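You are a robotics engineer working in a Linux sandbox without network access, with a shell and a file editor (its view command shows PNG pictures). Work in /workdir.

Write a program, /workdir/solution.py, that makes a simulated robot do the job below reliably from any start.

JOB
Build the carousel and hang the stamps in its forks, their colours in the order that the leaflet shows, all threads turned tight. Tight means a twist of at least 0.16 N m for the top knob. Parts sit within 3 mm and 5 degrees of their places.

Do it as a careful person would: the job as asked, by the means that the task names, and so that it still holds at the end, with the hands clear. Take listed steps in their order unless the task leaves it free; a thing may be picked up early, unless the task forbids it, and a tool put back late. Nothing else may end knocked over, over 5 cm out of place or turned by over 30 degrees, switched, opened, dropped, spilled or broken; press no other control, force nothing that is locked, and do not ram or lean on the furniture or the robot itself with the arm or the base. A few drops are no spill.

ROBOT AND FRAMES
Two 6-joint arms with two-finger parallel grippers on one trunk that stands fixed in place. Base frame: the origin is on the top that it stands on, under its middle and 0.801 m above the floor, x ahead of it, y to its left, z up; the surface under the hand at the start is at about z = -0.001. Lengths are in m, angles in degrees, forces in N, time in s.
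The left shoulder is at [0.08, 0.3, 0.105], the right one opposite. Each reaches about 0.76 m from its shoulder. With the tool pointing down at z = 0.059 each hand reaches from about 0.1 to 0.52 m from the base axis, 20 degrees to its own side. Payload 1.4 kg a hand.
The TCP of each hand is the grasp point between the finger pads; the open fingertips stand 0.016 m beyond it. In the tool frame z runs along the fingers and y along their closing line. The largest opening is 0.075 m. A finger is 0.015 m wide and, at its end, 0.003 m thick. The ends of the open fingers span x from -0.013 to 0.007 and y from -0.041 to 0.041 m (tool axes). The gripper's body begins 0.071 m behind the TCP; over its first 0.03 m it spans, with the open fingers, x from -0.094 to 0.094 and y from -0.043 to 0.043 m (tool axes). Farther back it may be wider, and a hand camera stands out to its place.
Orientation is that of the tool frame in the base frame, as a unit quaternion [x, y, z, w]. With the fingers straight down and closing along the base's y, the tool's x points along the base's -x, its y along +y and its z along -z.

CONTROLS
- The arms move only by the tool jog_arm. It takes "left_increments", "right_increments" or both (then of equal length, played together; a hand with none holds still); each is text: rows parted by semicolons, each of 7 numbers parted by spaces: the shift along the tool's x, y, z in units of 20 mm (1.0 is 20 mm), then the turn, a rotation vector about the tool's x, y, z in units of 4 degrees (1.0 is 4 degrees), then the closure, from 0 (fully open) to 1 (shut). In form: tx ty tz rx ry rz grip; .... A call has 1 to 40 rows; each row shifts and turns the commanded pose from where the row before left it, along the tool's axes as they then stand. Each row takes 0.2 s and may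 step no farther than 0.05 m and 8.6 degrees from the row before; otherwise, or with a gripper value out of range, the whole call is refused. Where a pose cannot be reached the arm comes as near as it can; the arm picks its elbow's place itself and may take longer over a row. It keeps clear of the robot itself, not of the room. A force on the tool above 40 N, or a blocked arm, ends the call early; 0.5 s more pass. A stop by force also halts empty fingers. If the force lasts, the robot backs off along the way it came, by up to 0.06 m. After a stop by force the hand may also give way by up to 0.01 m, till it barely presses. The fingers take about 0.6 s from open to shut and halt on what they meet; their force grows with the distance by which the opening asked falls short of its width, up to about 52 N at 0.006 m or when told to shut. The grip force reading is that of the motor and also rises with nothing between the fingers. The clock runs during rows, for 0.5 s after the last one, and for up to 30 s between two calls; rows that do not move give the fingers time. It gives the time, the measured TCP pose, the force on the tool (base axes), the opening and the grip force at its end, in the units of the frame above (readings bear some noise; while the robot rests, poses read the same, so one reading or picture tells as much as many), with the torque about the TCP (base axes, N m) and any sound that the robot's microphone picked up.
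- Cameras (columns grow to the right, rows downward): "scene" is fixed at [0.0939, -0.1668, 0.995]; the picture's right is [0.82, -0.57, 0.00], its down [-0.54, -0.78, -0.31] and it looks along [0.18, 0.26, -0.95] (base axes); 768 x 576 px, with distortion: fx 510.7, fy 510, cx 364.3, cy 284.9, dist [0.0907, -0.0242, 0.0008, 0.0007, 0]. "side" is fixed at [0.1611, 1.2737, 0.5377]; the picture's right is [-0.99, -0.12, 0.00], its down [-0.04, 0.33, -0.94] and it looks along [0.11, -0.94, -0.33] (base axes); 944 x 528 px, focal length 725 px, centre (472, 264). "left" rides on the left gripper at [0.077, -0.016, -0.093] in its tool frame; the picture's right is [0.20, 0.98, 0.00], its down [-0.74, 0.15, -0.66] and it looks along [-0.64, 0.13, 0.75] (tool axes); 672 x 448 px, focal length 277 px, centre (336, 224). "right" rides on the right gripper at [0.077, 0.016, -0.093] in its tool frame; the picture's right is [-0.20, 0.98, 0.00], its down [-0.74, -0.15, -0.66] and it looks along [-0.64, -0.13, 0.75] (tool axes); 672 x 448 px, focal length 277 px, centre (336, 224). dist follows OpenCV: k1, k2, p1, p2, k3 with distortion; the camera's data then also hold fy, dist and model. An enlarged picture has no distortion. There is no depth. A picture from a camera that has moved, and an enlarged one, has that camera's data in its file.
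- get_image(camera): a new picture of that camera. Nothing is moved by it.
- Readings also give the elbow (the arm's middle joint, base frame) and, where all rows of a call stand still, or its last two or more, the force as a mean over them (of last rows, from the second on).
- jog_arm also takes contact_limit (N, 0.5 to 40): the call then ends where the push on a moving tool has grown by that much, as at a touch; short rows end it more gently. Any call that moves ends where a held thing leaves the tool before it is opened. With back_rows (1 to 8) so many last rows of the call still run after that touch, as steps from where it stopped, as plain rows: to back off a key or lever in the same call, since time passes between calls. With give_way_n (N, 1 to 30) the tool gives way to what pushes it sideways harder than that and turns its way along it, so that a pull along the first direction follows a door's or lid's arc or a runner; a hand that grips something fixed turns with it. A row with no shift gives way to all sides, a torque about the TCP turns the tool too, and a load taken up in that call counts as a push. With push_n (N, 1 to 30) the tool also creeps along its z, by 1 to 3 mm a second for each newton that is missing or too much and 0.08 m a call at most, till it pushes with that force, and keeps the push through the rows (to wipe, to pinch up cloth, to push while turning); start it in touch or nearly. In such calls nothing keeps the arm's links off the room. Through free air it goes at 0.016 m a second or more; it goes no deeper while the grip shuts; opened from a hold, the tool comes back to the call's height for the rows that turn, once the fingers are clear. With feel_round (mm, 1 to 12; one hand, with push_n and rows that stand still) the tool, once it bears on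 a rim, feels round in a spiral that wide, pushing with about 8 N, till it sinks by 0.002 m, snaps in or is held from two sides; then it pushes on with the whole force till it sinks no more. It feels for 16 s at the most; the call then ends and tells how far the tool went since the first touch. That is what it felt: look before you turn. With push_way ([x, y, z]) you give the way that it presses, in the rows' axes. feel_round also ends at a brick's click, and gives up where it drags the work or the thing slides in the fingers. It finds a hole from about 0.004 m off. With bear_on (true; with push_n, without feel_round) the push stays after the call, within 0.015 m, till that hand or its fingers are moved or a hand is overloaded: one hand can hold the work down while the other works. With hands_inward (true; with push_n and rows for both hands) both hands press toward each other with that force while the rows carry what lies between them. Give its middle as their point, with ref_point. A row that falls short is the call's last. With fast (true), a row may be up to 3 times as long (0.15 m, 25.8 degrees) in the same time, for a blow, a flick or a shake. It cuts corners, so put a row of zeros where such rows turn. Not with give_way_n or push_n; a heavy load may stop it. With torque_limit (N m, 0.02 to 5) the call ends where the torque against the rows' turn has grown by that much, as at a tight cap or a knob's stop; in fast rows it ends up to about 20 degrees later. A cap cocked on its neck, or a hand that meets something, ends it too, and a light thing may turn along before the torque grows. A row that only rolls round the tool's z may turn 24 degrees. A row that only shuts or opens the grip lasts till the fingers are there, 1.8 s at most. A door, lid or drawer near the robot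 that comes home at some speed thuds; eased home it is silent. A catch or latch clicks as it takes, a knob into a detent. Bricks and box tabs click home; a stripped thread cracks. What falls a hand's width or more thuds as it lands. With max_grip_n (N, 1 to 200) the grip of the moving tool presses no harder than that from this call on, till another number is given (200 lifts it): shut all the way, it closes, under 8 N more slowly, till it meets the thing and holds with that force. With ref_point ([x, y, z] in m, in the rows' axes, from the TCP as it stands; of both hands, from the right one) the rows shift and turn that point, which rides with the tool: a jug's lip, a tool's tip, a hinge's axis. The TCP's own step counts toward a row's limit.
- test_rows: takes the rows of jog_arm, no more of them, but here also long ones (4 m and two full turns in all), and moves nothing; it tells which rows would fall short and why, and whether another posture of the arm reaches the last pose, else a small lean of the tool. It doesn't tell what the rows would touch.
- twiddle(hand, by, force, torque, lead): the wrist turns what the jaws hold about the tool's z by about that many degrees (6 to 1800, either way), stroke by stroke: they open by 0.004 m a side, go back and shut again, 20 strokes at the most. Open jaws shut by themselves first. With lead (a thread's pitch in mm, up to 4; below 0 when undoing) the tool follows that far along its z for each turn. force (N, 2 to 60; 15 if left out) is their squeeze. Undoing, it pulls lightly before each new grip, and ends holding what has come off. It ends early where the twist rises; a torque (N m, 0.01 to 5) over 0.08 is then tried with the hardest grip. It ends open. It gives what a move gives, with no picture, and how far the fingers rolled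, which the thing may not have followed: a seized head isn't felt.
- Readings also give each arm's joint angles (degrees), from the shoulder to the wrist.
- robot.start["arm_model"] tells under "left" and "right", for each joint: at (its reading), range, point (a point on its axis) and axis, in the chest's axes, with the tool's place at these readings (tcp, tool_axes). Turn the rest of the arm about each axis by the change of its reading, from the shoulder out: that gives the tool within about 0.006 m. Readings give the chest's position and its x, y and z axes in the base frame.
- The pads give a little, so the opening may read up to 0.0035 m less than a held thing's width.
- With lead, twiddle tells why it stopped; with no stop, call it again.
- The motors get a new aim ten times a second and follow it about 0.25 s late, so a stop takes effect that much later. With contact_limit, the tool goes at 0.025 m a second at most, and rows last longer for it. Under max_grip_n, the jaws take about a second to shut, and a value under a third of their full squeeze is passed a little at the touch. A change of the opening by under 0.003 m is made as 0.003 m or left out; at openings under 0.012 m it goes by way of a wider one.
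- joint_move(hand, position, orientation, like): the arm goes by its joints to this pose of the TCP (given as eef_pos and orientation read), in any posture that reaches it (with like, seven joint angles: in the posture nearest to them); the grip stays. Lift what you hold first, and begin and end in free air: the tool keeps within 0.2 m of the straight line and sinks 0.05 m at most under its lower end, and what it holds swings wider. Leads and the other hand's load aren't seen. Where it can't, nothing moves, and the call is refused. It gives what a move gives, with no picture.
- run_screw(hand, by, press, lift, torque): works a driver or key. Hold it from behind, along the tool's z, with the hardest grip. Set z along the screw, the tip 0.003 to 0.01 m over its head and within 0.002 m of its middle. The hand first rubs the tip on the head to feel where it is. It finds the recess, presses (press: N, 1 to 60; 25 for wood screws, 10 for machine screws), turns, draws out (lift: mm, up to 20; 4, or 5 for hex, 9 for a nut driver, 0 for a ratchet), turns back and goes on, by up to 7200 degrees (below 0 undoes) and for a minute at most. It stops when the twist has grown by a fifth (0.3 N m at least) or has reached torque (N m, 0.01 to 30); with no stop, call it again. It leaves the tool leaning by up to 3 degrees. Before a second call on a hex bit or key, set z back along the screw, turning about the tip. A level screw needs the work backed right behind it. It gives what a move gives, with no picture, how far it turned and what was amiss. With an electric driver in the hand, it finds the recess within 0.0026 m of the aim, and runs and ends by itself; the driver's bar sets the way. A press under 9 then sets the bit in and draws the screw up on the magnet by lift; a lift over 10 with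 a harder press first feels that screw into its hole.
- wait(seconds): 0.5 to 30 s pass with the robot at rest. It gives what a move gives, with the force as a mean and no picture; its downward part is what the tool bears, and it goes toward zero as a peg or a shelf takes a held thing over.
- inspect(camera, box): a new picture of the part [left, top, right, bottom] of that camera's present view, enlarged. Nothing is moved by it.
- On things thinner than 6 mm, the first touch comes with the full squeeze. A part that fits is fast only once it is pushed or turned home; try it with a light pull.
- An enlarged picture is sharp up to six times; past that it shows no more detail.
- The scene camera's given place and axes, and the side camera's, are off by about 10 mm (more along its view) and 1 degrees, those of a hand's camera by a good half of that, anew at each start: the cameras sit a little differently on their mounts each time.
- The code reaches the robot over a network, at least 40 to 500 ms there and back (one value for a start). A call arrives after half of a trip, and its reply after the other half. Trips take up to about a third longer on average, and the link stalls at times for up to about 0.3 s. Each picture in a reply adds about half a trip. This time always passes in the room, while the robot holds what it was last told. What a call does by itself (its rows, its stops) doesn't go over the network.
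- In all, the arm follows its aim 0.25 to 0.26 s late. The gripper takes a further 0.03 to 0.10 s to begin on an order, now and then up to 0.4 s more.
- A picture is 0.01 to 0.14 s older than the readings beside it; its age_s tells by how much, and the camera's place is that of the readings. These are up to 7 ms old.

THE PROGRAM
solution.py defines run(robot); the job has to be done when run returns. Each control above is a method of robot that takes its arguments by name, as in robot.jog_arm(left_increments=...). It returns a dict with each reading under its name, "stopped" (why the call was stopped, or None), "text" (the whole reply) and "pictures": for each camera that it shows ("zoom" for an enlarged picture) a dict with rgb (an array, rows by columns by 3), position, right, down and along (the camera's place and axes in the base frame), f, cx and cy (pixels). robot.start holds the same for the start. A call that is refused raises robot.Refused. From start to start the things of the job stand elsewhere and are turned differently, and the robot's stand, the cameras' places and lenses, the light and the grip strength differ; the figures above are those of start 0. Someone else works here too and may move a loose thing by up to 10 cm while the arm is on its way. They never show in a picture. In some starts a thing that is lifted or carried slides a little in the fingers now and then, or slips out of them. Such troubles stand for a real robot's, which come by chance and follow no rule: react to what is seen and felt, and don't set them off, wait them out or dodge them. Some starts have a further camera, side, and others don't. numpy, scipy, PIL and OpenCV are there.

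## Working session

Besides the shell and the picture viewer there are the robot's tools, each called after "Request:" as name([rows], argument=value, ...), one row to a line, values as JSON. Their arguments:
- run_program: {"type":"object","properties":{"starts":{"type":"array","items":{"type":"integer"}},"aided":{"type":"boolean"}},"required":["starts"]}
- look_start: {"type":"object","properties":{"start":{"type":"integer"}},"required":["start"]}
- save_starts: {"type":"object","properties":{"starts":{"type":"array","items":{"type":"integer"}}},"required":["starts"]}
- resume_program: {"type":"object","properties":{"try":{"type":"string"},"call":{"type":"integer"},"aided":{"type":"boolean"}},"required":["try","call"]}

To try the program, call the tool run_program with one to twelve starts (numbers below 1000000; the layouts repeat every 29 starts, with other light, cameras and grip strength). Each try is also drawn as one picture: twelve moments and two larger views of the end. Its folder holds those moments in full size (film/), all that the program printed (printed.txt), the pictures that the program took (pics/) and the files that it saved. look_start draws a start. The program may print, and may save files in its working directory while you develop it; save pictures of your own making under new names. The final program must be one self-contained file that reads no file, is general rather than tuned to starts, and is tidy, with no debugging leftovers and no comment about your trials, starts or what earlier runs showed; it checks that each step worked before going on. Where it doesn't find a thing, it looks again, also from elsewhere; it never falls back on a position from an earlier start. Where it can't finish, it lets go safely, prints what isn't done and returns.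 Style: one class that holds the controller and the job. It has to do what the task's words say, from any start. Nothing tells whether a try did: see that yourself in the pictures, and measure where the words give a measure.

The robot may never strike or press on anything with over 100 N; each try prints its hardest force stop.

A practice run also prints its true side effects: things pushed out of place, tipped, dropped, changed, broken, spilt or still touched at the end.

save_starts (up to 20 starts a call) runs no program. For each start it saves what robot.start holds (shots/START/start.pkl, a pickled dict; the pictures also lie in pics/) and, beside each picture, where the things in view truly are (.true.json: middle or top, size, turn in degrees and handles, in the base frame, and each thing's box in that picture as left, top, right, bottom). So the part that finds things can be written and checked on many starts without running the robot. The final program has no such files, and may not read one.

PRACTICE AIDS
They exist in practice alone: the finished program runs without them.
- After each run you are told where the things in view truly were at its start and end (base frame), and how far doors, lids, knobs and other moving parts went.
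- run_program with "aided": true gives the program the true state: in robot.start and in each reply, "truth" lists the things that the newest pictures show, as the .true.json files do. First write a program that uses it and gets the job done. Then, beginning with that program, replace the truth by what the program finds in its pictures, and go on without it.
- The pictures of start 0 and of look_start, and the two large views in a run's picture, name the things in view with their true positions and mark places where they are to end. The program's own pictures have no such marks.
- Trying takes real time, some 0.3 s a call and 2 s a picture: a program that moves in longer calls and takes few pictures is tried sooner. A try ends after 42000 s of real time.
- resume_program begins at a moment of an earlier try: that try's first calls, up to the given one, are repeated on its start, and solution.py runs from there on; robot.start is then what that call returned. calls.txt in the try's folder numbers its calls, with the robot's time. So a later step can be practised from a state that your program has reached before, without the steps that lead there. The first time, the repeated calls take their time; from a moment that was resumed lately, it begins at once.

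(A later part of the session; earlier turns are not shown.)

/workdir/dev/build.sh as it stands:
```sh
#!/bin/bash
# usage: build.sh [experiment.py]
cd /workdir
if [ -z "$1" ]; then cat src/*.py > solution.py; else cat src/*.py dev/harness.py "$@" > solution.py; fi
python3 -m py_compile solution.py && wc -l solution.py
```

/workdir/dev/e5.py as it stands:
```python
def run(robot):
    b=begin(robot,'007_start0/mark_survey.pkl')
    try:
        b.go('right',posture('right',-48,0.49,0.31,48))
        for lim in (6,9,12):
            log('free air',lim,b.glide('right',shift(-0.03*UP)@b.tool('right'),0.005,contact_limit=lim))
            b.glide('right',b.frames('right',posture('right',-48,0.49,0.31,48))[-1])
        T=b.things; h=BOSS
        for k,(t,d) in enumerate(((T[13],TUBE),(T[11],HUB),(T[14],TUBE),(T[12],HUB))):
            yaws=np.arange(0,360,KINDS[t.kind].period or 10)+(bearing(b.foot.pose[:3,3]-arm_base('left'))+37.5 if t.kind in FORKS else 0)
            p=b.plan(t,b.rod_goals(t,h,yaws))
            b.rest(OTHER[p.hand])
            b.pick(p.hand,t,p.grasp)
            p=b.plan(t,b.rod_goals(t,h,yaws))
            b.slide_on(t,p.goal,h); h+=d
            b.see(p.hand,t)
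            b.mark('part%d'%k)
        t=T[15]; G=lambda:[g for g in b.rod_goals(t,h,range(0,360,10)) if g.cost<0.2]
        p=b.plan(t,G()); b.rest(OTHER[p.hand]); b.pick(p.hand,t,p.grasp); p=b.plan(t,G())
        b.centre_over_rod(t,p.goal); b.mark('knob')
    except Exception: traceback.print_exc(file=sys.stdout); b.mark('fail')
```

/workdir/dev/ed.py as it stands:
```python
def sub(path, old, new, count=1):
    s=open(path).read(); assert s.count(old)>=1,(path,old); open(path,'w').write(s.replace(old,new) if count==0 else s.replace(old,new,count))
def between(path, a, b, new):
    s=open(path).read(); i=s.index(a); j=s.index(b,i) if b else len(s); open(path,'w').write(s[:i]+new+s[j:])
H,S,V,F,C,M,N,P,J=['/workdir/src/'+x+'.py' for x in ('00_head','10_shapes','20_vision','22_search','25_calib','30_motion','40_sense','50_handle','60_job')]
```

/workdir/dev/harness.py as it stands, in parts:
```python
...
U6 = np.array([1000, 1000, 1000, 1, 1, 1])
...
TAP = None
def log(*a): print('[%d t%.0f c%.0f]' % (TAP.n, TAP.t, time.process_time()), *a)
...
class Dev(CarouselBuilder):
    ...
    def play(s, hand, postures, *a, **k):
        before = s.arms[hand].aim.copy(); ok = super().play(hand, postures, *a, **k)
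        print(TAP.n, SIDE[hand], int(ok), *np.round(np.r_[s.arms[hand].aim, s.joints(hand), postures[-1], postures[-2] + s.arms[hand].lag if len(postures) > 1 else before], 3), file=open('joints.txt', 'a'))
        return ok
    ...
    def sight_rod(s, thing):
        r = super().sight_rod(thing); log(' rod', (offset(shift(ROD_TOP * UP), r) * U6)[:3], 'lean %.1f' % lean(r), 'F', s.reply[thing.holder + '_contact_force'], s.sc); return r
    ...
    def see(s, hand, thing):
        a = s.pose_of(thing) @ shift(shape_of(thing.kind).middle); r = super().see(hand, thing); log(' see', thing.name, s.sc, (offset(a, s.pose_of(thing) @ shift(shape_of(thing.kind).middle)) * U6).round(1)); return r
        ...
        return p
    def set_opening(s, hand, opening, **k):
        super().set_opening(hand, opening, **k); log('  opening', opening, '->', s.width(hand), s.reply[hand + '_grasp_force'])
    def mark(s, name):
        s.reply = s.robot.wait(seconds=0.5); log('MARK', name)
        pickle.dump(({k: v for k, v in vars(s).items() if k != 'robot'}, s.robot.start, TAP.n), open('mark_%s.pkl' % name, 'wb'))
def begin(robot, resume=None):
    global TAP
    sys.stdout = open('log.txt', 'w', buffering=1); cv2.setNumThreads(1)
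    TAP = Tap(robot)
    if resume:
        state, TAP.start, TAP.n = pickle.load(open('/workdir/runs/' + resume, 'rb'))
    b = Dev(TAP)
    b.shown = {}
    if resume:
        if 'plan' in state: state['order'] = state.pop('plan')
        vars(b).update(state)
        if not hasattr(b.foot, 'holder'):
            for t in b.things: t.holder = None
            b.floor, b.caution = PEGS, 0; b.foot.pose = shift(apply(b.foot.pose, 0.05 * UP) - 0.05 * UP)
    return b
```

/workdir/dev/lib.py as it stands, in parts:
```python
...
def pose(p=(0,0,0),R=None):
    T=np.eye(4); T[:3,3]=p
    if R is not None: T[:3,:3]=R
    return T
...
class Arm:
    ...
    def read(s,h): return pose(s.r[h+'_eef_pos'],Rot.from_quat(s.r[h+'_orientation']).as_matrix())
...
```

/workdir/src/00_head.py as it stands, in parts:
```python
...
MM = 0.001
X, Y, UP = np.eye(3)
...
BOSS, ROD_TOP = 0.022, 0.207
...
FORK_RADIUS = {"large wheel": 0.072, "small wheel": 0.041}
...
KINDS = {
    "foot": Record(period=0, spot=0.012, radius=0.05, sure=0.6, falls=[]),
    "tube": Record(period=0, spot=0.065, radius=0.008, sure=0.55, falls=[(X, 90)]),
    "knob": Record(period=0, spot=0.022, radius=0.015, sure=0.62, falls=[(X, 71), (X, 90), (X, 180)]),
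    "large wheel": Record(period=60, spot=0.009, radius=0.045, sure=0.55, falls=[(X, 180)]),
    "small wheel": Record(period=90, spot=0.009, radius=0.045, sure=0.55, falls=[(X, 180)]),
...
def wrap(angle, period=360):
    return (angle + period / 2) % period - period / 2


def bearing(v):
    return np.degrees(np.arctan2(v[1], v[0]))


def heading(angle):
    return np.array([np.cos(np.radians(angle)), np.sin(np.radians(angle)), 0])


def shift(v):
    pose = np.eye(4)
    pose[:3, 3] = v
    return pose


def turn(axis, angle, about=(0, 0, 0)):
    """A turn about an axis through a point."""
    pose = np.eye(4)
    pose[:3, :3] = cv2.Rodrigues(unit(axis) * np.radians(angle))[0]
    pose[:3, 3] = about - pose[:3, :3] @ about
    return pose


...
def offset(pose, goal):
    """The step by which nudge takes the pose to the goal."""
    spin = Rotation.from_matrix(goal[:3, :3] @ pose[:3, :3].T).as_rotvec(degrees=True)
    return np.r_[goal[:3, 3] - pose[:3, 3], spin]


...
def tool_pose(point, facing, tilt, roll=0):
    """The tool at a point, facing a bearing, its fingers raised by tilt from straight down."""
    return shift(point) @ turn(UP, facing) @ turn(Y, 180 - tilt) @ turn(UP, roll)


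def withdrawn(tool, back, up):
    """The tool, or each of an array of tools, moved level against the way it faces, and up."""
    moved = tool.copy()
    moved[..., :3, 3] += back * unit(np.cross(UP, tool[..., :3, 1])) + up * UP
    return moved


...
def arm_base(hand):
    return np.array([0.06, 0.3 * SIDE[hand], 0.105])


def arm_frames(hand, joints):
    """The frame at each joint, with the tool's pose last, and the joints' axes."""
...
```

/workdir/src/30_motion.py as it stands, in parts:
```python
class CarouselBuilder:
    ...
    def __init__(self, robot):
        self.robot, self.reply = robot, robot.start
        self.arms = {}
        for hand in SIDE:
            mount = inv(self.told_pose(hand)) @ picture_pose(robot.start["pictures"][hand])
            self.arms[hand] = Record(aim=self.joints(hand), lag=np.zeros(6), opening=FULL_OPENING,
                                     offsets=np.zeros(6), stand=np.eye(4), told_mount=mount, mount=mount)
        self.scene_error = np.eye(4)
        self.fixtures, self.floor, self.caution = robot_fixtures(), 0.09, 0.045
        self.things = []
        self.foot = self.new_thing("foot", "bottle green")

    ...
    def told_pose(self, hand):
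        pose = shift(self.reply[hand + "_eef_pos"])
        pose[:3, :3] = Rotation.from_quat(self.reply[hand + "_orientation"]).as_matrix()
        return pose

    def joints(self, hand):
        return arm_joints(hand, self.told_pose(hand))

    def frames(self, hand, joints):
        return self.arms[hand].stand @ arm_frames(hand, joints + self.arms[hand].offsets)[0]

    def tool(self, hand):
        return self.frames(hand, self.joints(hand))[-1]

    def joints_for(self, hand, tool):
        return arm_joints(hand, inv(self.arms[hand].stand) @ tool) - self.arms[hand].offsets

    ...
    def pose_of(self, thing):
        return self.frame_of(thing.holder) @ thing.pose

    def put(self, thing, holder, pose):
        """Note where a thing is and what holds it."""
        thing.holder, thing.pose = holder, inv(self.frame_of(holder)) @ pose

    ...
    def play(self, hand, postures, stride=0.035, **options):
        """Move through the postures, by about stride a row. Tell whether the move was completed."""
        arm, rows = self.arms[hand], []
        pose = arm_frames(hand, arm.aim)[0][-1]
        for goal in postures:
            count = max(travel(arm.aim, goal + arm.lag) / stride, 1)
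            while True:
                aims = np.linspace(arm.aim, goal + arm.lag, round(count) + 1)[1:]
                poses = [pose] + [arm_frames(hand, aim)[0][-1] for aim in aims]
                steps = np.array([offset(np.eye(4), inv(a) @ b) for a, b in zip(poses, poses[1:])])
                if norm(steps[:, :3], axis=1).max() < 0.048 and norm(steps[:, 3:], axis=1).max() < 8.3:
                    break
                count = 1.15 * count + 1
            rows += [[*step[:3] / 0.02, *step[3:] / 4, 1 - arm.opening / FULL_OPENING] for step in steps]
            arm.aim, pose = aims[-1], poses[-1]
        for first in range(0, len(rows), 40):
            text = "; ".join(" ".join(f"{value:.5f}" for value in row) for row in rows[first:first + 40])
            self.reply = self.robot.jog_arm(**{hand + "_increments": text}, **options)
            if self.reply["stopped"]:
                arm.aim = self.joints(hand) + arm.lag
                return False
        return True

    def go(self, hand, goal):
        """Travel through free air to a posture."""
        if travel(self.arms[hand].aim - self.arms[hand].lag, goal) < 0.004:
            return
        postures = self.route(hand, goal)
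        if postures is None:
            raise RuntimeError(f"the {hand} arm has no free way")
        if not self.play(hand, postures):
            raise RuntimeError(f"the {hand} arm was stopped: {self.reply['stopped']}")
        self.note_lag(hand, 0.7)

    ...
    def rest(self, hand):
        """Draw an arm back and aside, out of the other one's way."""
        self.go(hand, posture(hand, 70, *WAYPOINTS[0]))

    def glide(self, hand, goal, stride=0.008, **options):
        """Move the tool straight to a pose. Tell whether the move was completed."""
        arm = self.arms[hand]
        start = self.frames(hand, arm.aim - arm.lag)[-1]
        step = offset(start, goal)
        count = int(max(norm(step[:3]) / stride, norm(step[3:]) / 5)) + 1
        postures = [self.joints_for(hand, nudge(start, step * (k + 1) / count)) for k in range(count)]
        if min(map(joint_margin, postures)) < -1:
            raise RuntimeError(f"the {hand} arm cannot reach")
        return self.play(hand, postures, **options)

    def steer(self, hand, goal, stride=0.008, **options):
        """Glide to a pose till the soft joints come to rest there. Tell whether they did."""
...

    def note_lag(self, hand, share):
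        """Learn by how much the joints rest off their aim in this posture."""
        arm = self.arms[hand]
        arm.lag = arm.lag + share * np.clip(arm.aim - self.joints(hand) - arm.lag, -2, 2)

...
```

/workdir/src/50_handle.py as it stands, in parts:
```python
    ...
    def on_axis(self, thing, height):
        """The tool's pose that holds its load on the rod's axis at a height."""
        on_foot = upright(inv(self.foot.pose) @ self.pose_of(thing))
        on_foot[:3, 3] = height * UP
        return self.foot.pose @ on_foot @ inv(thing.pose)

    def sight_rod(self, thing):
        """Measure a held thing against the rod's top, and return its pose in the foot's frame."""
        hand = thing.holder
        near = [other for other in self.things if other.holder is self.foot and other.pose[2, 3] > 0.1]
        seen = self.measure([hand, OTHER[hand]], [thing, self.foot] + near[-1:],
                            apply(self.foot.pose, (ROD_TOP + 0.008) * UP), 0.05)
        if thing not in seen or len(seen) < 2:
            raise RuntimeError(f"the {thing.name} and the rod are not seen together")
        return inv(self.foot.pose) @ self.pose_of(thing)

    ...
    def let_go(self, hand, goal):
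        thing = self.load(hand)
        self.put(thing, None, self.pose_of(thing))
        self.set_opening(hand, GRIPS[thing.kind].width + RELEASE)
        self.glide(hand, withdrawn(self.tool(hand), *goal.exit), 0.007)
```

View /tmp/m.png

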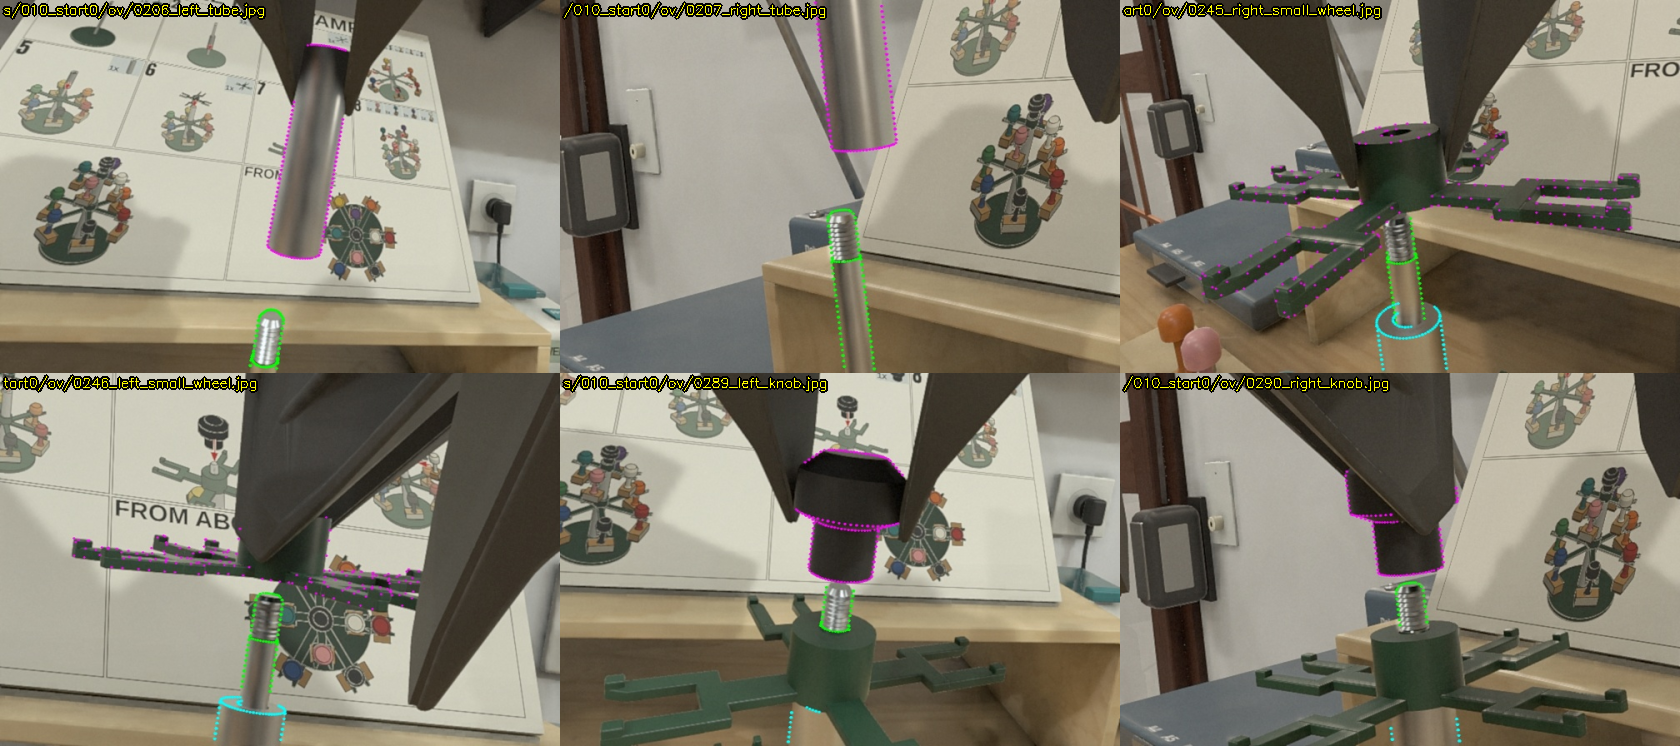

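```bash
cd /workdir && tail -2 runs/010_start0/calls.txt | cut -c1-150; python3 - <<'EOF'
exec(open('dev/ed.py').read())
sub(M,'lag=np.zeros(6), ','')
sub(M,'goal + arm.lag','goal',0)
sub(M,'self.joints(hand) + arm.lag','self.joints(hand)')
sub(M,'self.arms[hand].aim - self.arms[hand].lag','self.arms[hand].aim')
between(M,'    def note_lag','    def set_opening','''    def settle(self, hand, share):
        """Learn from where the joints have come to rest what they are truly aiming at."""
        arm = self.arms[hand]
        arm.aim = arm.aim + share * (self.joints(hand) - arm.aim)

''')
sub(M,'note_lag','settle',0)
sub(M,'arm.aim - arm.lag','arm.aim',0)
sub(P,'''        near = [other for other in self.things if other.holder is self.foot and other.pose[2, 3] > 0.1]
''','''        near = sorted((other for other in self.things if other.holder is self.foot and other.pose[2, 3] > 0.1), key=lambda other: other.pose[2, 3])
''')
sub('dev/harness.py',' + s.arms[hand].lag','')
sub('dev/harness.py',"        if not hasattr(b.foot","        for a in b.arms.values(): a.aim = a.aim - vars(a).pop('lag', 0)\n        if not hasattr(b.foot")
open('dev/e7.py','w').write('''def run(robot):
    b=begin(robot,'010_start0/mark_knob.pkl')
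    def tr():
        r=b.robot.get_image(camera='side')
        log('   TRUE',[(t['name'][:9],t['foot_top_z'][0],t['yaw'],t['tilt']) for t in TAP.truth if t['name'] in('top knob','carousel foot','small wheel')],b.reply['left_contact_force'],b.reply['left_torque'], 'z %.1f'%(b.tool('left')[2,3]*1000))
    try:
        t=b.things[15]; h='left'
        for z in (0,-2,-4):
            b.glide(h,b.on_axis(t,ROD_TOP+z*MM),0.002,contact_limit=16); tr()
        b.sight_rod(t)
        ax=b.foot.pose[:3,3].copy()
        def spin(a,**o):
            s=b.frames(h,b.arms[h].aim)[-1]; n=int(abs(a)/7.5)+1
            return b.play(h,[b.joints_for(h,turn(UP,a*(k+1)/n,ax)@s) for k in range(n)],0.06,**o)
        spin(-45); tr()
        for k in range(6):
            b.set_opening(h,0.04); tr(); spin(90); b.set_opening(h,0)
            b.glide(h,shift(-0.001*UP*(k<1))@b.frames(h,b.arms[h].aim)[-1])
            spin(-90); tr()
        b.sight_rod(t)
        b.mark('turned')
    except Exception: traceback.print_exc(file=sys.stdout); b.mark('fail')
''')
EOF
dev/build.sh dev/e7.py
```

```text
298 437.7 s inspect
299 439.4 s wait
1608 solution.py
```

Request:
resume_program(try="010_start0", call=299, aided=true)

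```text
start 0: the program ran to its end; ended at 514 s after 55 calls; force stops 0; side effects: stand knob is still touched; picture: runs/011_start0/film.png
truly, at the start (base frame, m): carousel foot middle [0.381, 0.091, 0.102], turned 78.0 degrees; spacer tube middle [0.21, -0.082, 0.041], turned -9.0 degrees; large wheel middle [0.338, -0.091, 0.016], turned -101.0 degrees; office stamp middle [0.386, 0.31, 0.041], turned -101.0 degrees; office stamp middle [0.455, 0.359, 0.041], turned 15.0 degrees; office stamp middle [0.413, 0.451, 0.041], turned -101.0 degrees; office stamp middle [0.372, 0.477, 0.041], turned 75.0 degrees; office stamp middle [0.338, 0.337, 0.041], turned 78.0 degrees; office stamp middle [0.372, 0.239, 0.041], turned -101.0 degrees; spacer tube middle [0.229, -0.22, 0.041], turned -63.0 degrees; small wheel middle [0.337, -0.251, 0.016], turned -101.0 degrees; office stamp middle [0.404, 0.384, 0.041], turned -59.0 degrees; office stamp middle [0.333, 0.393, 0.041], turned -101.0 degrees; office stamp middle [0.435, 0.223, 0.041], turned -4.0 degrees; office stamp middle [0.443, 0.311, 0.041], turned -128.0 degrees; top knob middle [0.231, 0.126, 0.015], turned 153.0 degrees
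truly, at the end (base frame, m): carousel foot middle [0.381, 0.091, 0.102], turned 78.0 degrees; spacer tube middle [0.381, 0.091, 0.055], turned 31.0 degrees; large wheel middle [0.381, 0.091, 0.098], turned -57.0 degrees; office stamp middle [0.386, 0.31, 0.041], turned -101.0 degrees; office stamp middle [0.455, 0.359, 0.041], turned 15.0 degrees; office stamp middle [0.413, 0.451, 0.041], turned -101.0 degrees; office stamp middle [0.372, 0.477, 0.041], turned 75.0 degrees; office stamp middle [0.338, 0.337, 0.041], turned 78.0 degrees; office stamp middle [0.372, 0.239, 0.041], turned -101.0 degrees; spacer tube middle [0.381, 0.091, 0.141], turned -21.0 degrees; small wheel middle [0.381, 0.091, 0.184], turned -87.0 degrees; office stamp middle [0.404, 0.384, 0.041], turned -59.0 degrees; office stamp middle [0.333, 0.393, 0.041], turned -101.0 degrees; office stamp middle [0.435, 0.223, 0.041], turned -4.0 degrees; office stamp middle [0.443, 0.311, 0.041], turned -128.0 degrees; top knob middle [0.381, 0.091, 0.216], turned -76.0 degrees
```

```bash
/workdir/dev/L
```

```text
runs/011_start0
[301 t441 c0] TRUE [('carousel ', -0.001, 78.0, 0), ('small whe', 0.175, -87.0, 0), ('top knob', 0.206, 142.0, 1)] [3.9, -2.4, 1.9] [0.07, 0.03, -0.02] z 232.0
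[303 t442 c0] TRUE [('carousel ', -0.001, 78.0, 0), ('small whe', 0.175, -87.0, 0), ('top knob', 0.205, 142.0, 0)] [3.5, -1.6, 3.4] [0.03, 0.03, 0.0] z 231.0
[305 t444 c1] TRUE [('carousel ', -0.001, 78.0, 0), ('small whe', 0.175, -87.0, 0), ('top knob', 0.203, 142.0, 0)] [2.3, -2.0, 2.5] [0.02, -0.03, 0.0] z 228.7
[307 t444 c2] rod [1.02 -0.34 -3.92] lean 0.4 F [2.3, -2.0, 2.5] [0.79, 0.59, 0.71, 0.83, 0.44, 0.74]
[309 t448 c2] TRUE [('carousel ', -0.001, 78.0, 0), ('small whe', 0.175, -87.0, 0), ('top knob', 0.204, 97.0, 0)] [-6.4, 0.3, -5.0] [0.01, -0.06, 0.12] z 229.4
[310 t449 c2] opening 0.04 -> 0.0398 0.1
[311 t449 c2] TRUE [('carousel ', -0.001, 78.0, 0), ('small whe', 0.175, -87.0, 0), ('top knob', 0.201, 97.0, 0)] [-4.9, 0.2, -3.8] [0.03, -0.03, 0.04] z 229.2
[313 t454 c2] opening 0 -> 0.029 52.1
[316 t458 c2] TRUE [('carousel ', -0.001, 78.0, 0), ('small whe', 0.175, -87.0, 0), ('top knob', 0.201, 9.0, 0)] [-4.3, 1.0, -4.3] [0.0, 0.17, 0.04] z 229.2
[317 t460 c2] opening 0.04 -> 0.0398 0.1
[318 t460 c2] TRUE [('carousel ', -0.001, 78.0, 0), ('small whe', 0.175, -87.0, 0), ('top knob', 0.201, 9.0, 0)] [-3.0, 0.9, -2.2] [0.02, -0.02, 0.01] z 228.4
[320 t464 c2] opening 0 -> 0.029 52.3
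[323 t469 c2] TRUE [('carousel ', -0.001, 78.0, 0), ('small whe', 0.175, -87.0, 0), ('top knob', 0.2, -80.0, 0)] [-5.8, 2.1, -3.6] [-0.43, -0.02, 0.05] z 229.5
[324 t470 c2] opening 0.04 -> 0.0398 0.1
[325 t470 c2] TRUE [('carousel ', -0.001, 78.0, 0), ('small whe', 0.175, -87.0, 0), ('top knob', 0.2, -80.0, 0)] [3.0, -1.4, 2.2] [-0.02, -0.01, 0.06] z 228.7
[327 t475 c2] opening 0 -> 0.029 52.4
[330 t479 c2] TRUE [('carousel ', -0.001, 78.0, 0), ('small whe', 0.175, -87.0, 0), ('top knob', 0.2, -169.0, 0)] [-5.0, 0.4, -7.6] [-0.28, 0.07, 0.11] z 228.9
[331 t481 c2] opening 0.04 -> 0.0398 0.1
[332 t481 c2] TRUE [('carousel ', -0.001, 78.0, 0), ('small whe', 0.175, -87.0, 0), ('top knob', 0.2, -169.0, 0)] [-4.2, 0.1, -5.3] [0.02, -0.04, 0.06] z 229.3
[334 t485 c2] opening 0 -> 0.029 51.6
[337 t490 c2] TRUE [('carousel ', -0.001, 78.0, 0), ('small whe', 0.175, -87.0, 0), ('top knob', 0.2, 102.0, 0)] [-2.8, -1.2, -2.3] [-0.24, 0.14, 0.11] z 229.3
[338 t491 c2] opening 0.04 -> 0.04 0.0
[339 t491 c2] TRUE [('carousel ', -0.001, 78.0, 0), ('small whe', 0.175, -87.0, 0), ('top knob', 0.2, 102.0, 0)] [-0.6, -0.5, -1.4] [0.02, -0.06, 0.09] z 229.1
[341 t496 c2] opening 0 -> 0.029 51.8
[344 t500 c2] TRUE [('carousel ', -0.001, 78.0, 0), ('small whe', 0.175, -87.0, 0), ('top knob', 0.199, 13.0, 0)] [-4.0, 0.6, -4.4] [0.01, 0.21, 0.08] z 229.5
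[345 t502 c2] opening 0.04 -> 0.04 0.0
[346 t502 c2] TRUE [('carousel ', -0.001, 78.0, 0), ('small whe', 0.175, -87.0, 0), ('top knob', 0.199, 13.0, 0)] [0.9, -1.4, 1.1] [0.02, 0.01, 0.04] z 228.9
[348 t506 c2] opening 0 -> 0.029 51.9
[351 t511 c2] TRUE [('carousel ', -0.001, 78.0, 0), ('small whe', 0.175, -87.0, 0), ('top knob', 0.199, -76.0, 0)] [-4.6, 1.2, -8.0] [-0.43, -0.06, 0.1] z 229.9
[353 t511 c3] rod [0.1 -0.36 -7.36] lean 0.1 F [-4.6, 1.2, -8.0] [0.75, 0.43, 0.7, 0.8, 0.39, 0.75]
[354 t514 c3] MARK turned
```

```bash
cd /workdir && python3 - <<'EOF'
open('dev/e7.py','w').write('''def run(robot):
    b=begin(robot,'011_start0/mark_turned.pkl')
    def tr():
        r=b.robot.get_image(camera='side')
        log('   TRUE',[(t['foot_top_z'][0],t['yaw']) for t in TAP.truth if t['name'] in('top knob','carousel foot','small wheel','large wheel')],b.reply['left_contact_force'],b.reply['left_torque'], 'z %.1f'%(b.tool('left')[2,3]*1000))
        return [t for t in TAP.truth if t['name']=='carousel foot'][0]['yaw']
    try:
        t=b.things[15]; h='left'
        ax=b.foot.pose[:3,3].copy()
        def spin(a,**o):
            s=b.frames(h,b.arms[h].aim)[-1]; n=int(abs(a)/7.5)+1
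            return b.play(h,[b.joints_for(h,turn(UP,a*(k+1)/n,ax)@s) for k in range(n)],0.06,**o)
        for k in range(26):
            b.set_opening(h,0.04); spin(90)
            b.glide(h,shift(-0.0004*UP)@b.frames(h,b.arms[h].aim)[-1]); b.set_opening(h,0)
            if k>10: b.mark('s%d'%k)
            ok=spin(-90,torque_limit=0.3)
            if abs(tr()-78)>8 or not ok: break
        print([t for t in TAP.truth if t['name']=='top knob'])
        b.mark('turned')
    except Exception: traceback.print_exc(file=sys.stdout); b.mark('fail')
''')
EOF
dev/build.sh dev/e7.py
```

```text
1607 solution.py
```

Request:
resume_program(try="011_start0", call=354, aided=true)

```text
start 0: the program ran to its end; ended at 718 s after 123 calls; force stops 0; side effects: stand knob is still touched; picture: runs/012_start0/film.png
truly, at the start (base frame, m): carousel foot middle [0.381, 0.091, 0.102], turned 78.0 degrees; spacer tube middle [0.21, -0.082, 0.041], turned -9.0 degrees; large wheel middle [0.338, -0.091, 0.016], turned -101.0 degrees; office stamp middle [0.386, 0.31, 0.041], turned -101.0 degrees; office stamp middle [0.455, 0.359, 0.041], turned 15.0 degrees; office stamp middle [0.413, 0.451, 0.041], turned -101.0 degrees; office stamp middle [0.372, 0.477, 0.041], turned 75.0 degrees; office stamp middle [0.338, 0.337, 0.041], turned 78.0 degrees; office stamp middle [0.372, 0.239, 0.041], turned -101.0 degrees; spacer tube middle [0.229, -0.22, 0.041], turned -63.0 degrees; small wheel middle [0.337, -0.251, 0.016], turned -101.0 degrees; office stamp middle [0.404, 0.384, 0.041], turned -59.0 degrees; office stamp middle [0.333, 0.393, 0.041], turned -101.0 degrees; office stamp middle [0.435, 0.223, 0.041], turned -4.0 degrees; office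 stamp middle [0.443, 0.311, 0.041], turned -128.0 degrees; top knob middle [0.231, 0.126, 0.015], turned 153.0 degrees
truly, at the end (base frame, m): carousel foot middle [0.38, 0.093, 0.102], turned 69.0 degrees; spacer tube middle [0.38, 0.094, 0.055], turned 22.0 degrees; large wheel middle [0.379, 0.094, 0.098], turned -65.0 degrees; office stamp middle [0.386, 0.31, 0.041], turned -101.0 degrees; office stamp middle [0.455, 0.359, 0.041], turned 15.0 degrees; office stamp middle [0.413, 0.451, 0.041], turned -101.0 degrees; office stamp middle [0.372, 0.477, 0.041], turned 75.0 degrees; office stamp middle [0.338, 0.337, 0.041], turned 78.0 degrees; office stamp middle [0.372, 0.239, 0.041], turned -101.0 degrees; spacer tube middle [0.379, 0.094, 0.141], turned -29.0 degrees; small wheel middle [0.379, 0.094, 0.184], turned -96.0 degrees; office stamp middle [0.404, 0.384, 0.041], turned -59.0 degrees; office stamp middle [0.333, 0.393, 0.041], turned -101.0 degrees; office stamp middle [0.435, 0.223, 0.041], turned -4.0 degrees; office stamp middle [0.443, 0.311, 0.041], turned -128.0 degrees; top knob middle [0.38, 0.093, 0.21], turned 89.0 degrees
```

```bash
/workdir/dev/L | grep -v opening; tail -2 /workdir/runs/012*/replies.txt | head -1 | cut -c 700-
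```

```text
runs/012_start0
[360 t524 c0] TRUE [(-0.001, 78.0), (0.089, -57.0), (0.175, -87.0), (0.199, -164.0)] [-5.1, 1.8, -2.9] [-0.1, 0.04, 0.09] z 229.1
[366 t534 c0] TRUE [(-0.001, 78.0), (0.089, -57.0), (0.175, -87.0), (0.198, 108.0)] [-5.2, 1.1, -4.7] [-0.09, 0.24, 0.1] z 230.2
[372 t544 c1] TRUE [(-0.001, 78.0), (0.089, -57.0), (0.175, -87.0), (0.198, 20.0)] [-4.8, -0.1, -5.1] [0.07, 0.05, 0.07] z 229.4
[378 t554 c1] TRUE [(-0.001, 78.0), (0.089, -57.0), (0.175, -87.0), (0.198, -68.0)] [-5.2, 0.4, -5.5] [-0.06, 0.22, 0.1] z 229.5
[384 t564 c1] TRUE [(-0.001, 78.0), (0.089, -57.0), (0.175, -87.0), (0.198, -156.0)] [-5.2, 0.1, -8.3] [-0.22, 0.06, 0.12] z 228.6
[390 t574 c1] TRUE [(-0.001, 78.0), (0.089, -57.0), (0.175, -88.0), (0.197, 114.0)] [-4.1, 0.5, -5.4] [-0.08, -0.02, 0.09] z 228.7
[396 t585 c1] TRUE [(-0.001, 78.0), (0.089, -57.0), (0.175, -88.0), (0.197, 26.0)] [-3.3, 0.5, -5.4] [-0.03, 0.2, 0.1] z 228.1
[402 t595 c1] TRUE [(-0.001, 78.0), (0.089, -57.0), (0.175, -88.0), (0.197, -62.0)] [-3.7, 0.3, -6.6] [-0.23, 0.11, 0.07] z 228.3
[408 t605 c1] TRUE [(-0.001, 78.0), (0.089, -57.0), (0.175, -88.0), (0.196, -150.0)] [3.8, -1.8, 0.2] [-0.21, 0.21, 0.11] z 227.9
[414 t615 c1] TRUE [(-0.001, 78.0), (0.089, -57.0), (0.175, -88.0), (0.196, 121.0)] [-4.5, 1.4, -8.1] [-0.43, -0.06, 0.11] z 227.5
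[420 t625 c1] TRUE [(-0.001, 78.0), (0.089, -57.0), (0.175, -88.0), (0.196, 32.0)] [-3.5, 0.0, -4.7] [-0.16, 0.21, 0.06] z 227.8
[425 t633 c1] MARK s11
[427 t637 c1] TRUE [(-0.001, 78.0), (0.089, -57.0), (0.175, -88.0), (0.195, -56.0)] [-4.6, 0.2, 0.2] [-0.05, 0.3, 0.08] z 227.2
[432 t645 c1] MARK s12
[434 t648 c1] TRUE [(-0.001, 77.0), (0.089, -57.0), (0.175, -88.0), (0.195, -145.0)] [-4.0, -0.5, -5.8] [0.05, 0.27, 0.14] z 226.9
[439 t656 c1] MARK s13
[441 t659 c1] TRUE [(-0.001, 77.0), (0.089, -57.0), (0.175, -88.0), (0.195, 126.0)] [-4.3, -0.4, -5.9] [-0.17, 0.13, 0.1] z 227.1
[446 t667 c1] MARK s14
[448 t670 c1] TRUE [(-0.001, 77.0), (0.089, -57.0), (0.175, -88.0), (0.195, 37.0)] [-3.7, -0.7, -3.2] [-0.15, 0.27, 0.17] z 227.1
[453 t678 c1] MARK s15
[455 t682 c1] TRUE [(-0.001, 77.0), (0.089, -57.0), (0.175, -88.0), (0.194, -52.0)] [-4.2, 0.9, -4.4] [0.02, 0.36, 0.11] z 226.9
[460 t690 c1] MARK s16
[462 t694 c1] TRUE [(-0.001, 77.0), (0.089, -57.0), (0.175, -88.0), (0.194, -140.0)] [-3.7, 1.0, -4.8] [-0.17, 0.28, 0.11] z 226.5
[467 t702 c1] MARK s17
[469 t706 c1] TRUE [(-0.001, 77.0), (0.089, -58.0), (0.175, -88.0), (0.194, 131.0)] [-4.1, 0.0, -5.0] [-0.03, 0.29, 0.12] z 226.5
[474 t714 c1] MARK s18
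[475 t717 c1] STOPPED stopped in row 7 (left hand): the torque grew by the amount asked; the commanded pose is now the measured one
[476 t717 c1] TRUE [(-0.001, 69.0), (0.089, -65.0), (0.175, -96.0), (0.193, 89.0)] [3.3, -1.3, 2.7] [-0.06, 0.05, -0.24] z 226.7
[{'name': 'top knob', 'centre': [0.38, 0.093, 0.21], 'size': [0.03, 0.03, 0.033], 'yaw': 89.0, 'tilt': 0, 'foot_top_z': [0.193, 0.226]}]
[477 t718 c1] MARK turned
| left joints allow a turn about the tool's z of: [120.0, -120.0] | chest position: [0.0, 0.0, 0.105] | chest axes: [[1.0, 0.0, 0.0], [0.0, 1.0, 0.0], [0.0, 0.0, 1.0]] | stopped in row 7 (left hand): the torque grew by the amount asked; the commanded pose is now the measured one
```

```bash
cd /workdir && python3 - <<'EOF'
open('dev/e7.py','w').write('''def run(robot):
    b=begin(robot,'012_start0/mark_s18.pkl')
    def tr():
        r=b.robot.get_image(camera='side'); T={t['name']:t for t in TAP.truth}
        f,k=T['carousel foot'],T['top knob']
        log('foot',f['centre'][:2],f['yaw'],'rel',wrap(k['yaw']-f['yaw']),'wheel',wrap(T['small wheel']['yaw']-f['yaw']),b.reply['left_contact_force'],b.reply['left_torque'], 'z %.1f'%(b.tool('left')[2,3]*1000),'yaw %.1f'%bearing(b.tool(h)[:3,1]), 'lag %.1f'%offset(b.tool(h),b.frames(h,b.arms[h].aim)[-1])[5])
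    try:
        t=b.things[15]; h='left'
        ax=b.foot.pose[:3,3].copy()
        def spin(a,per=7.5,**o):
            s=b.frames(h,b.arms[h].aim)[-1]; n=int(abs(a)/per)+1
            return b.play(h,[b.joints_for(h,turn(UP,a*(k+1)/n,ax)@s) for k in range(n)],0.06,**o)
        tr(); spin(-12); tr()
        for k in range(12): spin(-3.5); tr()
        b.set_opening(h,0.04); spin(54); b.set_opening(h,0); tr()
        for push in (6,12,20,30):
            log('push',push)
            for lim in (0.2,0.3,0.45,0.7,1.0,1.5):
                ok=spin(-12,1.0,push_n=push,push_way=list(map(float,-b.tool(h)[2,:3])),torque_limit=lim); b.settle(h,1); log('lim',lim,ok); tr()
                if ok: break
        b.mark('turned')
    except Exception: traceback.print_exc(file=sys.stdout); b.mark('fail')
''')
EOF
dev/build.sh dev/e7.py
```

```text
1608 solution.py
```

Request:
resume_program(try="012_start0", call=474, aided=true)

```text
start 0: the program ran to its end; ended at 763 s after 46 calls; force stops 0; side effects: stand knob is still touched; picture: runs/013_start0/film.png
truly, at the start (base frame, m): carousel foot middle [0.381, 0.091, 0.102], turned 78.0 degrees; spacer tube middle [0.21, -0.082, 0.041], turned -9.0 degrees; large wheel middle [0.338, -0.091, 0.016], turned -101.0 degrees; office stamp middle [0.386, 0.31, 0.041], turned -101.0 degrees; office stamp middle [0.455, 0.359, 0.041], turned 15.0 degrees; office stamp middle [0.413, 0.451, 0.041], turned -101.0 degrees; office stamp middle [0.372, 0.477, 0.041], turned 75.0 degrees; office stamp middle [0.338, 0.337, 0.041], turned 78.0 degrees; office stamp middle [0.372, 0.239, 0.041], turned -101.0 degrees; spacer tube middle [0.229, -0.22, 0.041], turned -63.0 degrees; small wheel middle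 [0.337, -0.251, 0.016], turned -101.0 degrees; office stamp middle [0.404, 0.384, 0.041], turned -59.0 degrees; office stamp middle [0.333, 0.393, 0.041], turned -101.0 degrees; office stamp middle [0.435, 0.223, 0.041], turned -4.0 degrees; office stamp middle [0.443, 0.311, 0.041], turned -128.0 degrees; top knob middle [0.231, 0.126, 0.015], turned 153.0 degrees
truly, at the end (base frame, m): carousel foot middle [0.424, 0.094, 0.115], turned 24.0 degrees; spacer tube middle [0.414, 0.104, 0.07], turned -23.0 degrees; large wheel middle [0.423, 0.095, 0.111], turned -112.0 degrees; office stamp middle [0.386, 0.31, 0.041], turned -101.0 degrees; office stamp middle [0.455, 0.359, 0.041], turned 15.0 degrees; office stamp middle [0.413, 0.451, 0.041], turned -101.0 degrees; office stamp middle [0.372, 0.477, 0.041], turned 75.0 degrees; office stamp middle [0.338, 0.337, 0.041], turned 78.0 degrees; office stamp middle [0.372, 0.239, 0.041], turned -101.0 degrees; spacer tube middle [0.432, 0.085, 0.152], turned -77.0 degrees; small wheel middle [0.441, 0.076, 0.193], turned -142.0 degrees; office stamp middle [0.404, 0.384, 0.041], turned -59.0 degrees; office stamp middle [0.333, 0.393, 0.041], turned -101.0 degrees; office stamp middle [0.435, 0.223, 0.041], turned -4.0 degrees; office stamp middle [0.443, 0.311, 0.041], turned -128.0 degrees; top knob middle [0.446, 0.07, 0.217], turned 42.0 degrees
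```

```bash
/workdir/dev/L | grep -v opening | grep -v 'torque grew'; tail -2 /workdir/runs/013*/replies.txt | head -1 | cut -c 800-
```

```text
runs/013_start0
[475 t0 c0] foot [0.379, 0.091] 77.0 rel 54.0 wheel -166.0 [1.3, -1.0, 0.3] [0.2, 0.05, -0.06] z 226.8 yaw 104.4 lag 0.1
[477 t715 c0] foot [0.38, 0.091] 77.0 rel 42.0 wheel -166.0 [1.5, -3.1, 2.3] [0.15, 0.08, 0.11] z 226.5 yaw 92.8 lag -0.3
[479 t716 c0] foot [0.379, 0.091] 77.0 rel 38.0 wheel -166.0 [1.2, -4.1, 6.0] [-0.01, -0.06, 0.1] z 226.6 yaw 89.2 lag -0.1
[481 t718 c0] foot [0.379, 0.091] 76.0 rel 36.0 wheel -166.0 [-0.8, -3.0, 2.4] [0.1, -0.06, 0.18] z 226.8 yaw 86.0 lag -0.4
[483 t719 c1] foot [0.379, 0.091] 76.0 rel 33.0 wheel -166.0 [2.4, -5.3, 4.1] [-0.01, 0.09, 0.18] z 226.8 yaw 83.0 lag -0.9
[485 t720 c1] foot [0.378, 0.092] 74.0 rel 32.0 wheel -165.0 [-0.8, -2.9, 0.6] [0.22, -0.09, 0.26] z 226.6 yaw 79.8 lag -1.3
[487 t721 c1] foot [0.378, 0.092] 74.0 rel 29.0 wheel -166.0 [0.5, -3.5, 4.7] [-0.01, 0.0, 0.25] z 226.4 yaw 76.6 lag -1.5
[489 t722 c1] foot [0.378, 0.093] 73.0 rel 27.0 wheel -165.0 [-3.7, 2.9, -3.0] [-0.12, -0.02, 0.24] z 226.4 yaw 73.2 lag -1.6
[491 t724 c1] foot [0.379, 0.093] 72.0 rel 25.0 wheel -166.0 [2.1, -1.6, 5.0] [-0.06, 0.08, 0.27] z 226.5 yaw 70.0 lag -1.9
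[493 t725 c1] foot [0.379, 0.093] 70.0 rel 23.0 wheel -166.0 [2.3, -3.3, 4.8] [0.07, 0.1, 0.28] z 226.6 yaw 66.5 lag -1.9
[495 t726 c1] foot [0.379, 0.094] 68.0 rel 22.0 wheel -165.0 [-4.6, 2.7, -5.0] [-0.22, -0.1, 0.23] z 226.4 yaw 63.2 lag -2.2
[497 t727 c1] foot [0.379, 0.094] 67.0 rel 20.0 wheel -166.0 [-5.7, 1.3, -4.8] [-0.07, -0.16, 0.3] z 226.5 yaw 59.5 lag -2.0
[499 t728 c1] foot [0.379, 0.094] 65.0 rel 19.0 wheel -165.0 [1.4, -2.0, 1.9] [0.02, 0.08, 0.37] z 226.7 yaw 56.5 lag -2.4
[501 t730 c1] foot [0.379, 0.093] 61.0 rel 19.0 wheel -165.0 [0.9, -0.1, 0.0] [-0.15, 0.22, 0.2] z 226.7 yaw 52.6 lag -2.0
[505 t735 c1] foot [0.379, 0.093] 61.0 rel 19.0 wheel -165.0 [0.6, -1.0, 0.4] [0.22, 0.0, -0.02] z 224.8 yaw 104.4 lag 0.2
[505 t735 c1] push 6
[506 t736 c1] lim 0.2 False
[507 t736 c1] foot [0.378, 0.093] 60.0 rel 19.0 wheel -165.0 [-3.2, 3.8, -0.6] [-0.07, -0.16, -0.07] z 224.6 yaw 103.5 lag 0.0
[508 t738 c1] lim 0.3 False
[509 t738 c1] foot [0.377, 0.093] 58.0 rel 20.0 wheel -165.0 [-3.5, 3.7, 0.2] [-0.07, -0.19, -0.17] z 224.6 yaw 102.0 lag 0.0
[510 t744 c1] lim 0.45 True
[511 t744 c1] foot [0.379, 0.1] 50.0 rel 19.0 wheel -165.0 [-3.4, 0.3, 10.4] [-0.16, 0.08, 0.11] z 223.6 yaw 92.3 lag 0.0
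[511 t744 c1] push 12
[512 t745 c1] lim 0.2 False
[513 t745 c1] foot [0.379, 0.101] 49.0 rel 19.0 wheel -165.0 [-1.2, 0.5, 1.0] [0.06, 0.09, -0.04] z 224.4 yaw 91.8 lag 0.0
[514 t750 c1] lim 0.3 True
[515 t750 c1] foot [0.385, 0.106] 41.0 rel 19.0 wheel -165.0 [-7.3, 4.9, 8.1] [-0.06, 0.04, 0.17] z 222.6 yaw 81.7 lag 0.0
[515 t750 c1] push 20
[516 t756 c1] lim 0.2 True
[517 t756 c1] foot [0.4, 0.108] 32.0 rel 19.0 wheel -165.0 [-7.8, 4.6, 19.1] [0.33, 0.11, 0.23] z 219.3 yaw 70.0 lag 0.0
[517 t756 c1] push 30
[518 t762 c1] lim 0.2 True
[519 t762 c1] foot [0.423, 0.094] 24.0 rel 18.0 wheel -166.0 [-4.2, 3.9, 27.8] [0.35, 0.06, 0.15] z 209.3 yaw 57.6 lag 0.0
[520 t763 c1] MARK turned
nts allow a turn about the tool's z of: [120.0, -120.0] | chest position: [0.0, 0.0, 0.105] | chest axes: [[1.0, 0.0, 0.0004], [0.0, 1.0, 0.0001], [-0.0004, -0.0001, 1.0]]
```

```bash
cd /workdir && python3 - <<'EOF'
open('dev/e7.py','w').write('''def run(robot):
    b=begin(robot,'012_start0/mark_turned.pkl')
    def tr():
        r=b.robot.get_image(camera='side'); T={t['name']:t for t in TAP.truth}
        f,k=T['carousel foot'],T['top knob']
        log('foot',f['centre'][:2],f['yaw'],'rel',wrap(k['yaw']-f['yaw']),'wheels',wrap(T['large wheel']['yaw']-f['yaw']),wrap(T['small wheel']['yaw']-f['yaw']))
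    try:
        t=b.things[15]; h='left'
        b.let_go(h,Record(exit=(0.06,0.03))); b.put(t,b.foot,b.foot.pose@shift(0.194*UP)); tr()
        for w in (b.things[12],b.things[11]):
            b.see(h,w)
            P=b.pose_of(w); R=FORK_RADIUS[w.kind]; per=KINDS[w.kind].period
            toward=bearing(arm_base(h)-P[:3,3]); a=toward+wrap(bearing(P[:3,0])-toward,per)
            at=lambda x,z: tool_pose(P[:3,3]+(R+8*MM)*heading(x)+z*UP,x+180,35)
            b.arms[h].opening=0
            b.go(h,b.joints_for(h,at(a-per*0.4,0.04))); b.steer(h,at(a-per*0.4,0.005))
            for d in np.arange(-per*0.4,10,5): b.glide(h,at(a+d,0.005))
            tr(); b.glide(h,withdrawn(b.tool(h),0.04,0.04))
        b.rest('left')
        h='right'; b.arms[h].opening=0; rows=[]
        for facing,tilt in ((28,25),(60,10)):
            g=tool_pose((0.29,-0.165,0.05),facing,tilt); b.go(h,b.joints_for(h,g)); b.steer(h,shift(-0.02*UP)@g)
            q0=b.joints_for(h,shift(-0.031*UP)@g); b.play(h,[q0],0.003)
            fr,ax=arm_frames(h,q0); J=np.c_[np.cross(ax,fr[-1,:3,3]-fr[:6,:3,3]),ax]
            for F in ((0,0,0),(0,0,-4),(0,0,-8),(0,0,-12),(3,0,-12),(0,3,-12),(-3,0,-12),(0,-3,-12),(0,0,-16),(0,0,-8),(0,0,-4),(0,0,0)):
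                d=np.degrees(J[:,:3]@F/np.array([300,300,300,12,10,10]))
                b.play(h,[q0+d],0.004); r=b.robot.wait(seconds=0.5); b.reply=r
                W=np.r_[r['right_mean force'],r['right_torque']]
                log(F,W,'e',b.arms[h].aim-b.joints(h),'tau',-J@W,'mv',(offset(fr[-1],b.told_pose(h))*U6).round(1))
            b.glide(h,g)
    except Exception: traceback.print_exc(file=sys.stdout); b.mark('fail')
''')
EOF
dev/build.sh dev/e7.py
```

```text
1617 solution.py
```

Request:
resume_program(try="012_start0", call=477, aided=true)

```text
start 0: the program ran to its end; ended at 757 s after 34 calls; force stops 0; side effects: stand large is still touched; picture: runs/014_start0/film.png
truly, at the start (base frame, m): carousel foot middle [0.381, 0.091, 0.102], turned 78.0 degrees; spacer tube middle [0.21, -0.082, 0.041], turned -9.0 degrees; large wheel middle [0.338, -0.091, 0.016], turned -101.0 degrees; office stamp middle [0.386, 0.31, 0.041], turned -101.0 degrees; office stamp middle [0.455, 0.359, 0.041], turned 15.0 degrees; office stamp middle [0.413, 0.451, 0.041], turned -101.0 degrees; office stamp middle [0.372, 0.477, 0.041], turned 75.0 degrees; office stamp middle [0.338, 0.337, 0.041], turned 78.0 degrees; office stamp middle [0.372, 0.239, 0.041], turned -101.0 degrees; spacer tube middle [0.229, -0.22, 0.041], turned -63.0 degrees; small wheel middle [0.337, -0.251, 0.016], turned -101.0 degrees; office stamp middle [0.404, 0.384, 0.041], turned -59.0 degrees; office stamp middle [0.333, 0.393, 0.041], turned -101.0 degrees; office stamp middle [0.435, 0.223, 0.041], turned -4.0 degrees; office stamp middle [0.443, 0.311, 0.041], turned -128.0 degrees; top knob middle [0.231, 0.126, 0.015], turned 153.0 degrees
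truly, at the end (base frame, m): carousel foot middle [0.38, 0.093, 0.102], turned 69.0 degrees; spacer tube middle [0.38, 0.094, 0.055], turned 23.0 degrees; large wheel middle [0.379, 0.093, 0.098], turned -52.0 degrees; office stamp middle [0.386, 0.31, 0.041], turned -101.0 degrees; office stamp middle [0.455, 0.359, 0.041], turned 15.0 degrees; office stamp middle [0.413, 0.451, 0.041], turned -101.0 degrees; office stamp middle [0.372, 0.477, 0.041], turned 75.0 degrees; office stamp middle [0.338, 0.337, 0.041], turned 78.0 degrees; office stamp middle [0.372, 0.239, 0.041], turned -101.0 degrees; spacer tube middle [0.379, 0.094, 0.141], turned -16.0 degrees; small wheel middle [0.38, 0.093, 0.184], turned -54.0 degrees; office stamp middle [0.404, 0.384, 0.041], turned -59.0 degrees; office stamp middle [0.333, 0.393, 0.041], turned -101.0 degrees; office stamp middle [0.435, 0.223, 0.041], turned -4.0 degrees; office stamp middle [0.443, 0.311, 0.041], turned -128.0 degrees; top knob middle [0.38, 0.093, 0.21], turned 89.0 degrees
```

```bash
/workdir/dev/L | grep -v opening | grep -v 'torque grew'
```

```text
runs/014_start0
[480 t722 c0] foot [0.38, 0.093] 69.0 rel 20.0 wheels -134.0 -165.0
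[481 t722 c1] see small wheel [0.58] [-1.6 3.1 -0.3 0. 0. -8.3]
[483 t727 c1] steer 1 [0. -0.5 0.8 0. -0.3 -0.5]
[494 t736 c1] foot [0.38, 0.093] 69.0 rel 20.0 wheels -134.0 -135.0
[496 t739 c1] see large wheel [0.73] [0.3 -0.6 -0.3 0. 0. -8.8]
[501 t747 c1] steer 4 [-0.8 0.8 0.4 0. -0.1 0.]
[509 t754 c2] foot [0.38, 0.093] 69.0 rel 20.0 wheels -121.0 -123.0
Traceback (most recent call last):
 File "solution.py", line 1605, in run
 b.rest('left')
 ~~~~~~^^^^^^^^
 File "solution.py", line 1096, in rest
 self.go(hand, posture(hand, 70, *WAYPOINTS[0]))
 ~~~~~~~^^^^^^^^^^^^^^^^^^^^^^^^^^^^^^^^^^^^^^^^
 File "solution.py", line 1084, in go
 raise RuntimeError(f"the {hand} arm has no free way")
RuntimeError: the left arm has no free way
[511 t756 c2] MARK fail
```

```bash
cd /workdir && sed -i 's/for w in (b.things\[12\],b.things\[11\]):/for w in ():/' dev/e7.py && dev/build.sh dev/e7.py
```

```text
1617 solution.py
```

Request:
resume_program(try="012_start0", call=477, aided=true)

```text
start 0: the program ran to its end; ended at 801 s after 64 calls; force stops 0; side effects: none; picture: runs/015_start0/film.png
truly, at the start (base frame, m): carousel foot middle [0.381, 0.091, 0.102], turned 78.0 degrees; spacer tube middle [0.21, -0.082, 0.041], turned -9.0 degrees; large wheel middle [0.338, -0.091, 0.016], turned -101.0 degrees; office stamp middle [0.386, 0.31, 0.041], turned -101.0 degrees; office stamp middle [0.455, 0.359, 0.041], turned 15.0 degrees; office stamp middle [0.413, 0.451, 0.041], turned -101.0 degrees; office stamp middle [0.372, 0.477, 0.041], turned 75.0 degrees; office stamp middle [0.338, 0.337, 0.041], turned 78.0 degrees; office stamp middle [0.372, 0.239, 0.041], turned -101.0 degrees; spacer tube middle [0.229, -0.22, 0.041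], turned -63.0 degrees; small wheel middle [0.337, -0.251, 0.016], turned -101.0 degrees; office stamp middle [0.404, 0.384, 0.041], turned -59.0 degrees; office stamp middle [0.333, 0.393, 0.041], turned -101.0 degrees; office stamp middle [0.435, 0.223, 0.041], turned -4.0 degrees; office stamp middle [0.443, 0.311, 0.041], turned -128.0 degrees; top knob middle [0.231, 0.126, 0.015], turned 153.0 degrees
truly, at the end (base frame, m): carousel foot middle [0.38, 0.093, 0.102], turned 69.0 degrees; spacer tube middle [0.38, 0.094, 0.055], turned 22.0 degrees; large wheel middle [0.379, 0.094, 0.098], turned -65.0 degrees; office stamp middle [0.386, 0.31, 0.041], turned -101.0 degrees; office stamp middle [0.455, 0.359, 0.041], turned 15.0 degrees; office stamp middle [0.413, 0.451, 0.041], turned -101.0 degrees; office stamp middle [0.372, 0.477, 0.041], turned 75.0 degrees; office stamp middle [0.338, 0.337, 0.041], turned 78.0 degrees; office stamp middle [0.372, 0.239, 0.041], turned -101.0 degrees; spacer tube middle [0.379, 0.094, 0.141], turned -29.0 degrees; small wheel middle [0.379, 0.094, 0.184], turned -96.0 degrees; office stamp middle [0.404, 0.384, 0.041], turned -59.0 degrees; office stamp middle [0.333, 0.393, 0.041], turned -101.0 degrees; office stamp middle [0.435, 0.223, 0.041], turned -4.0 degrees; office stamp middle [0.443, 0.311, 0.041], turned -128.0 degrees; top knob middle [0.38, 0.093, 0.21], turned 89.0 degrees
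```

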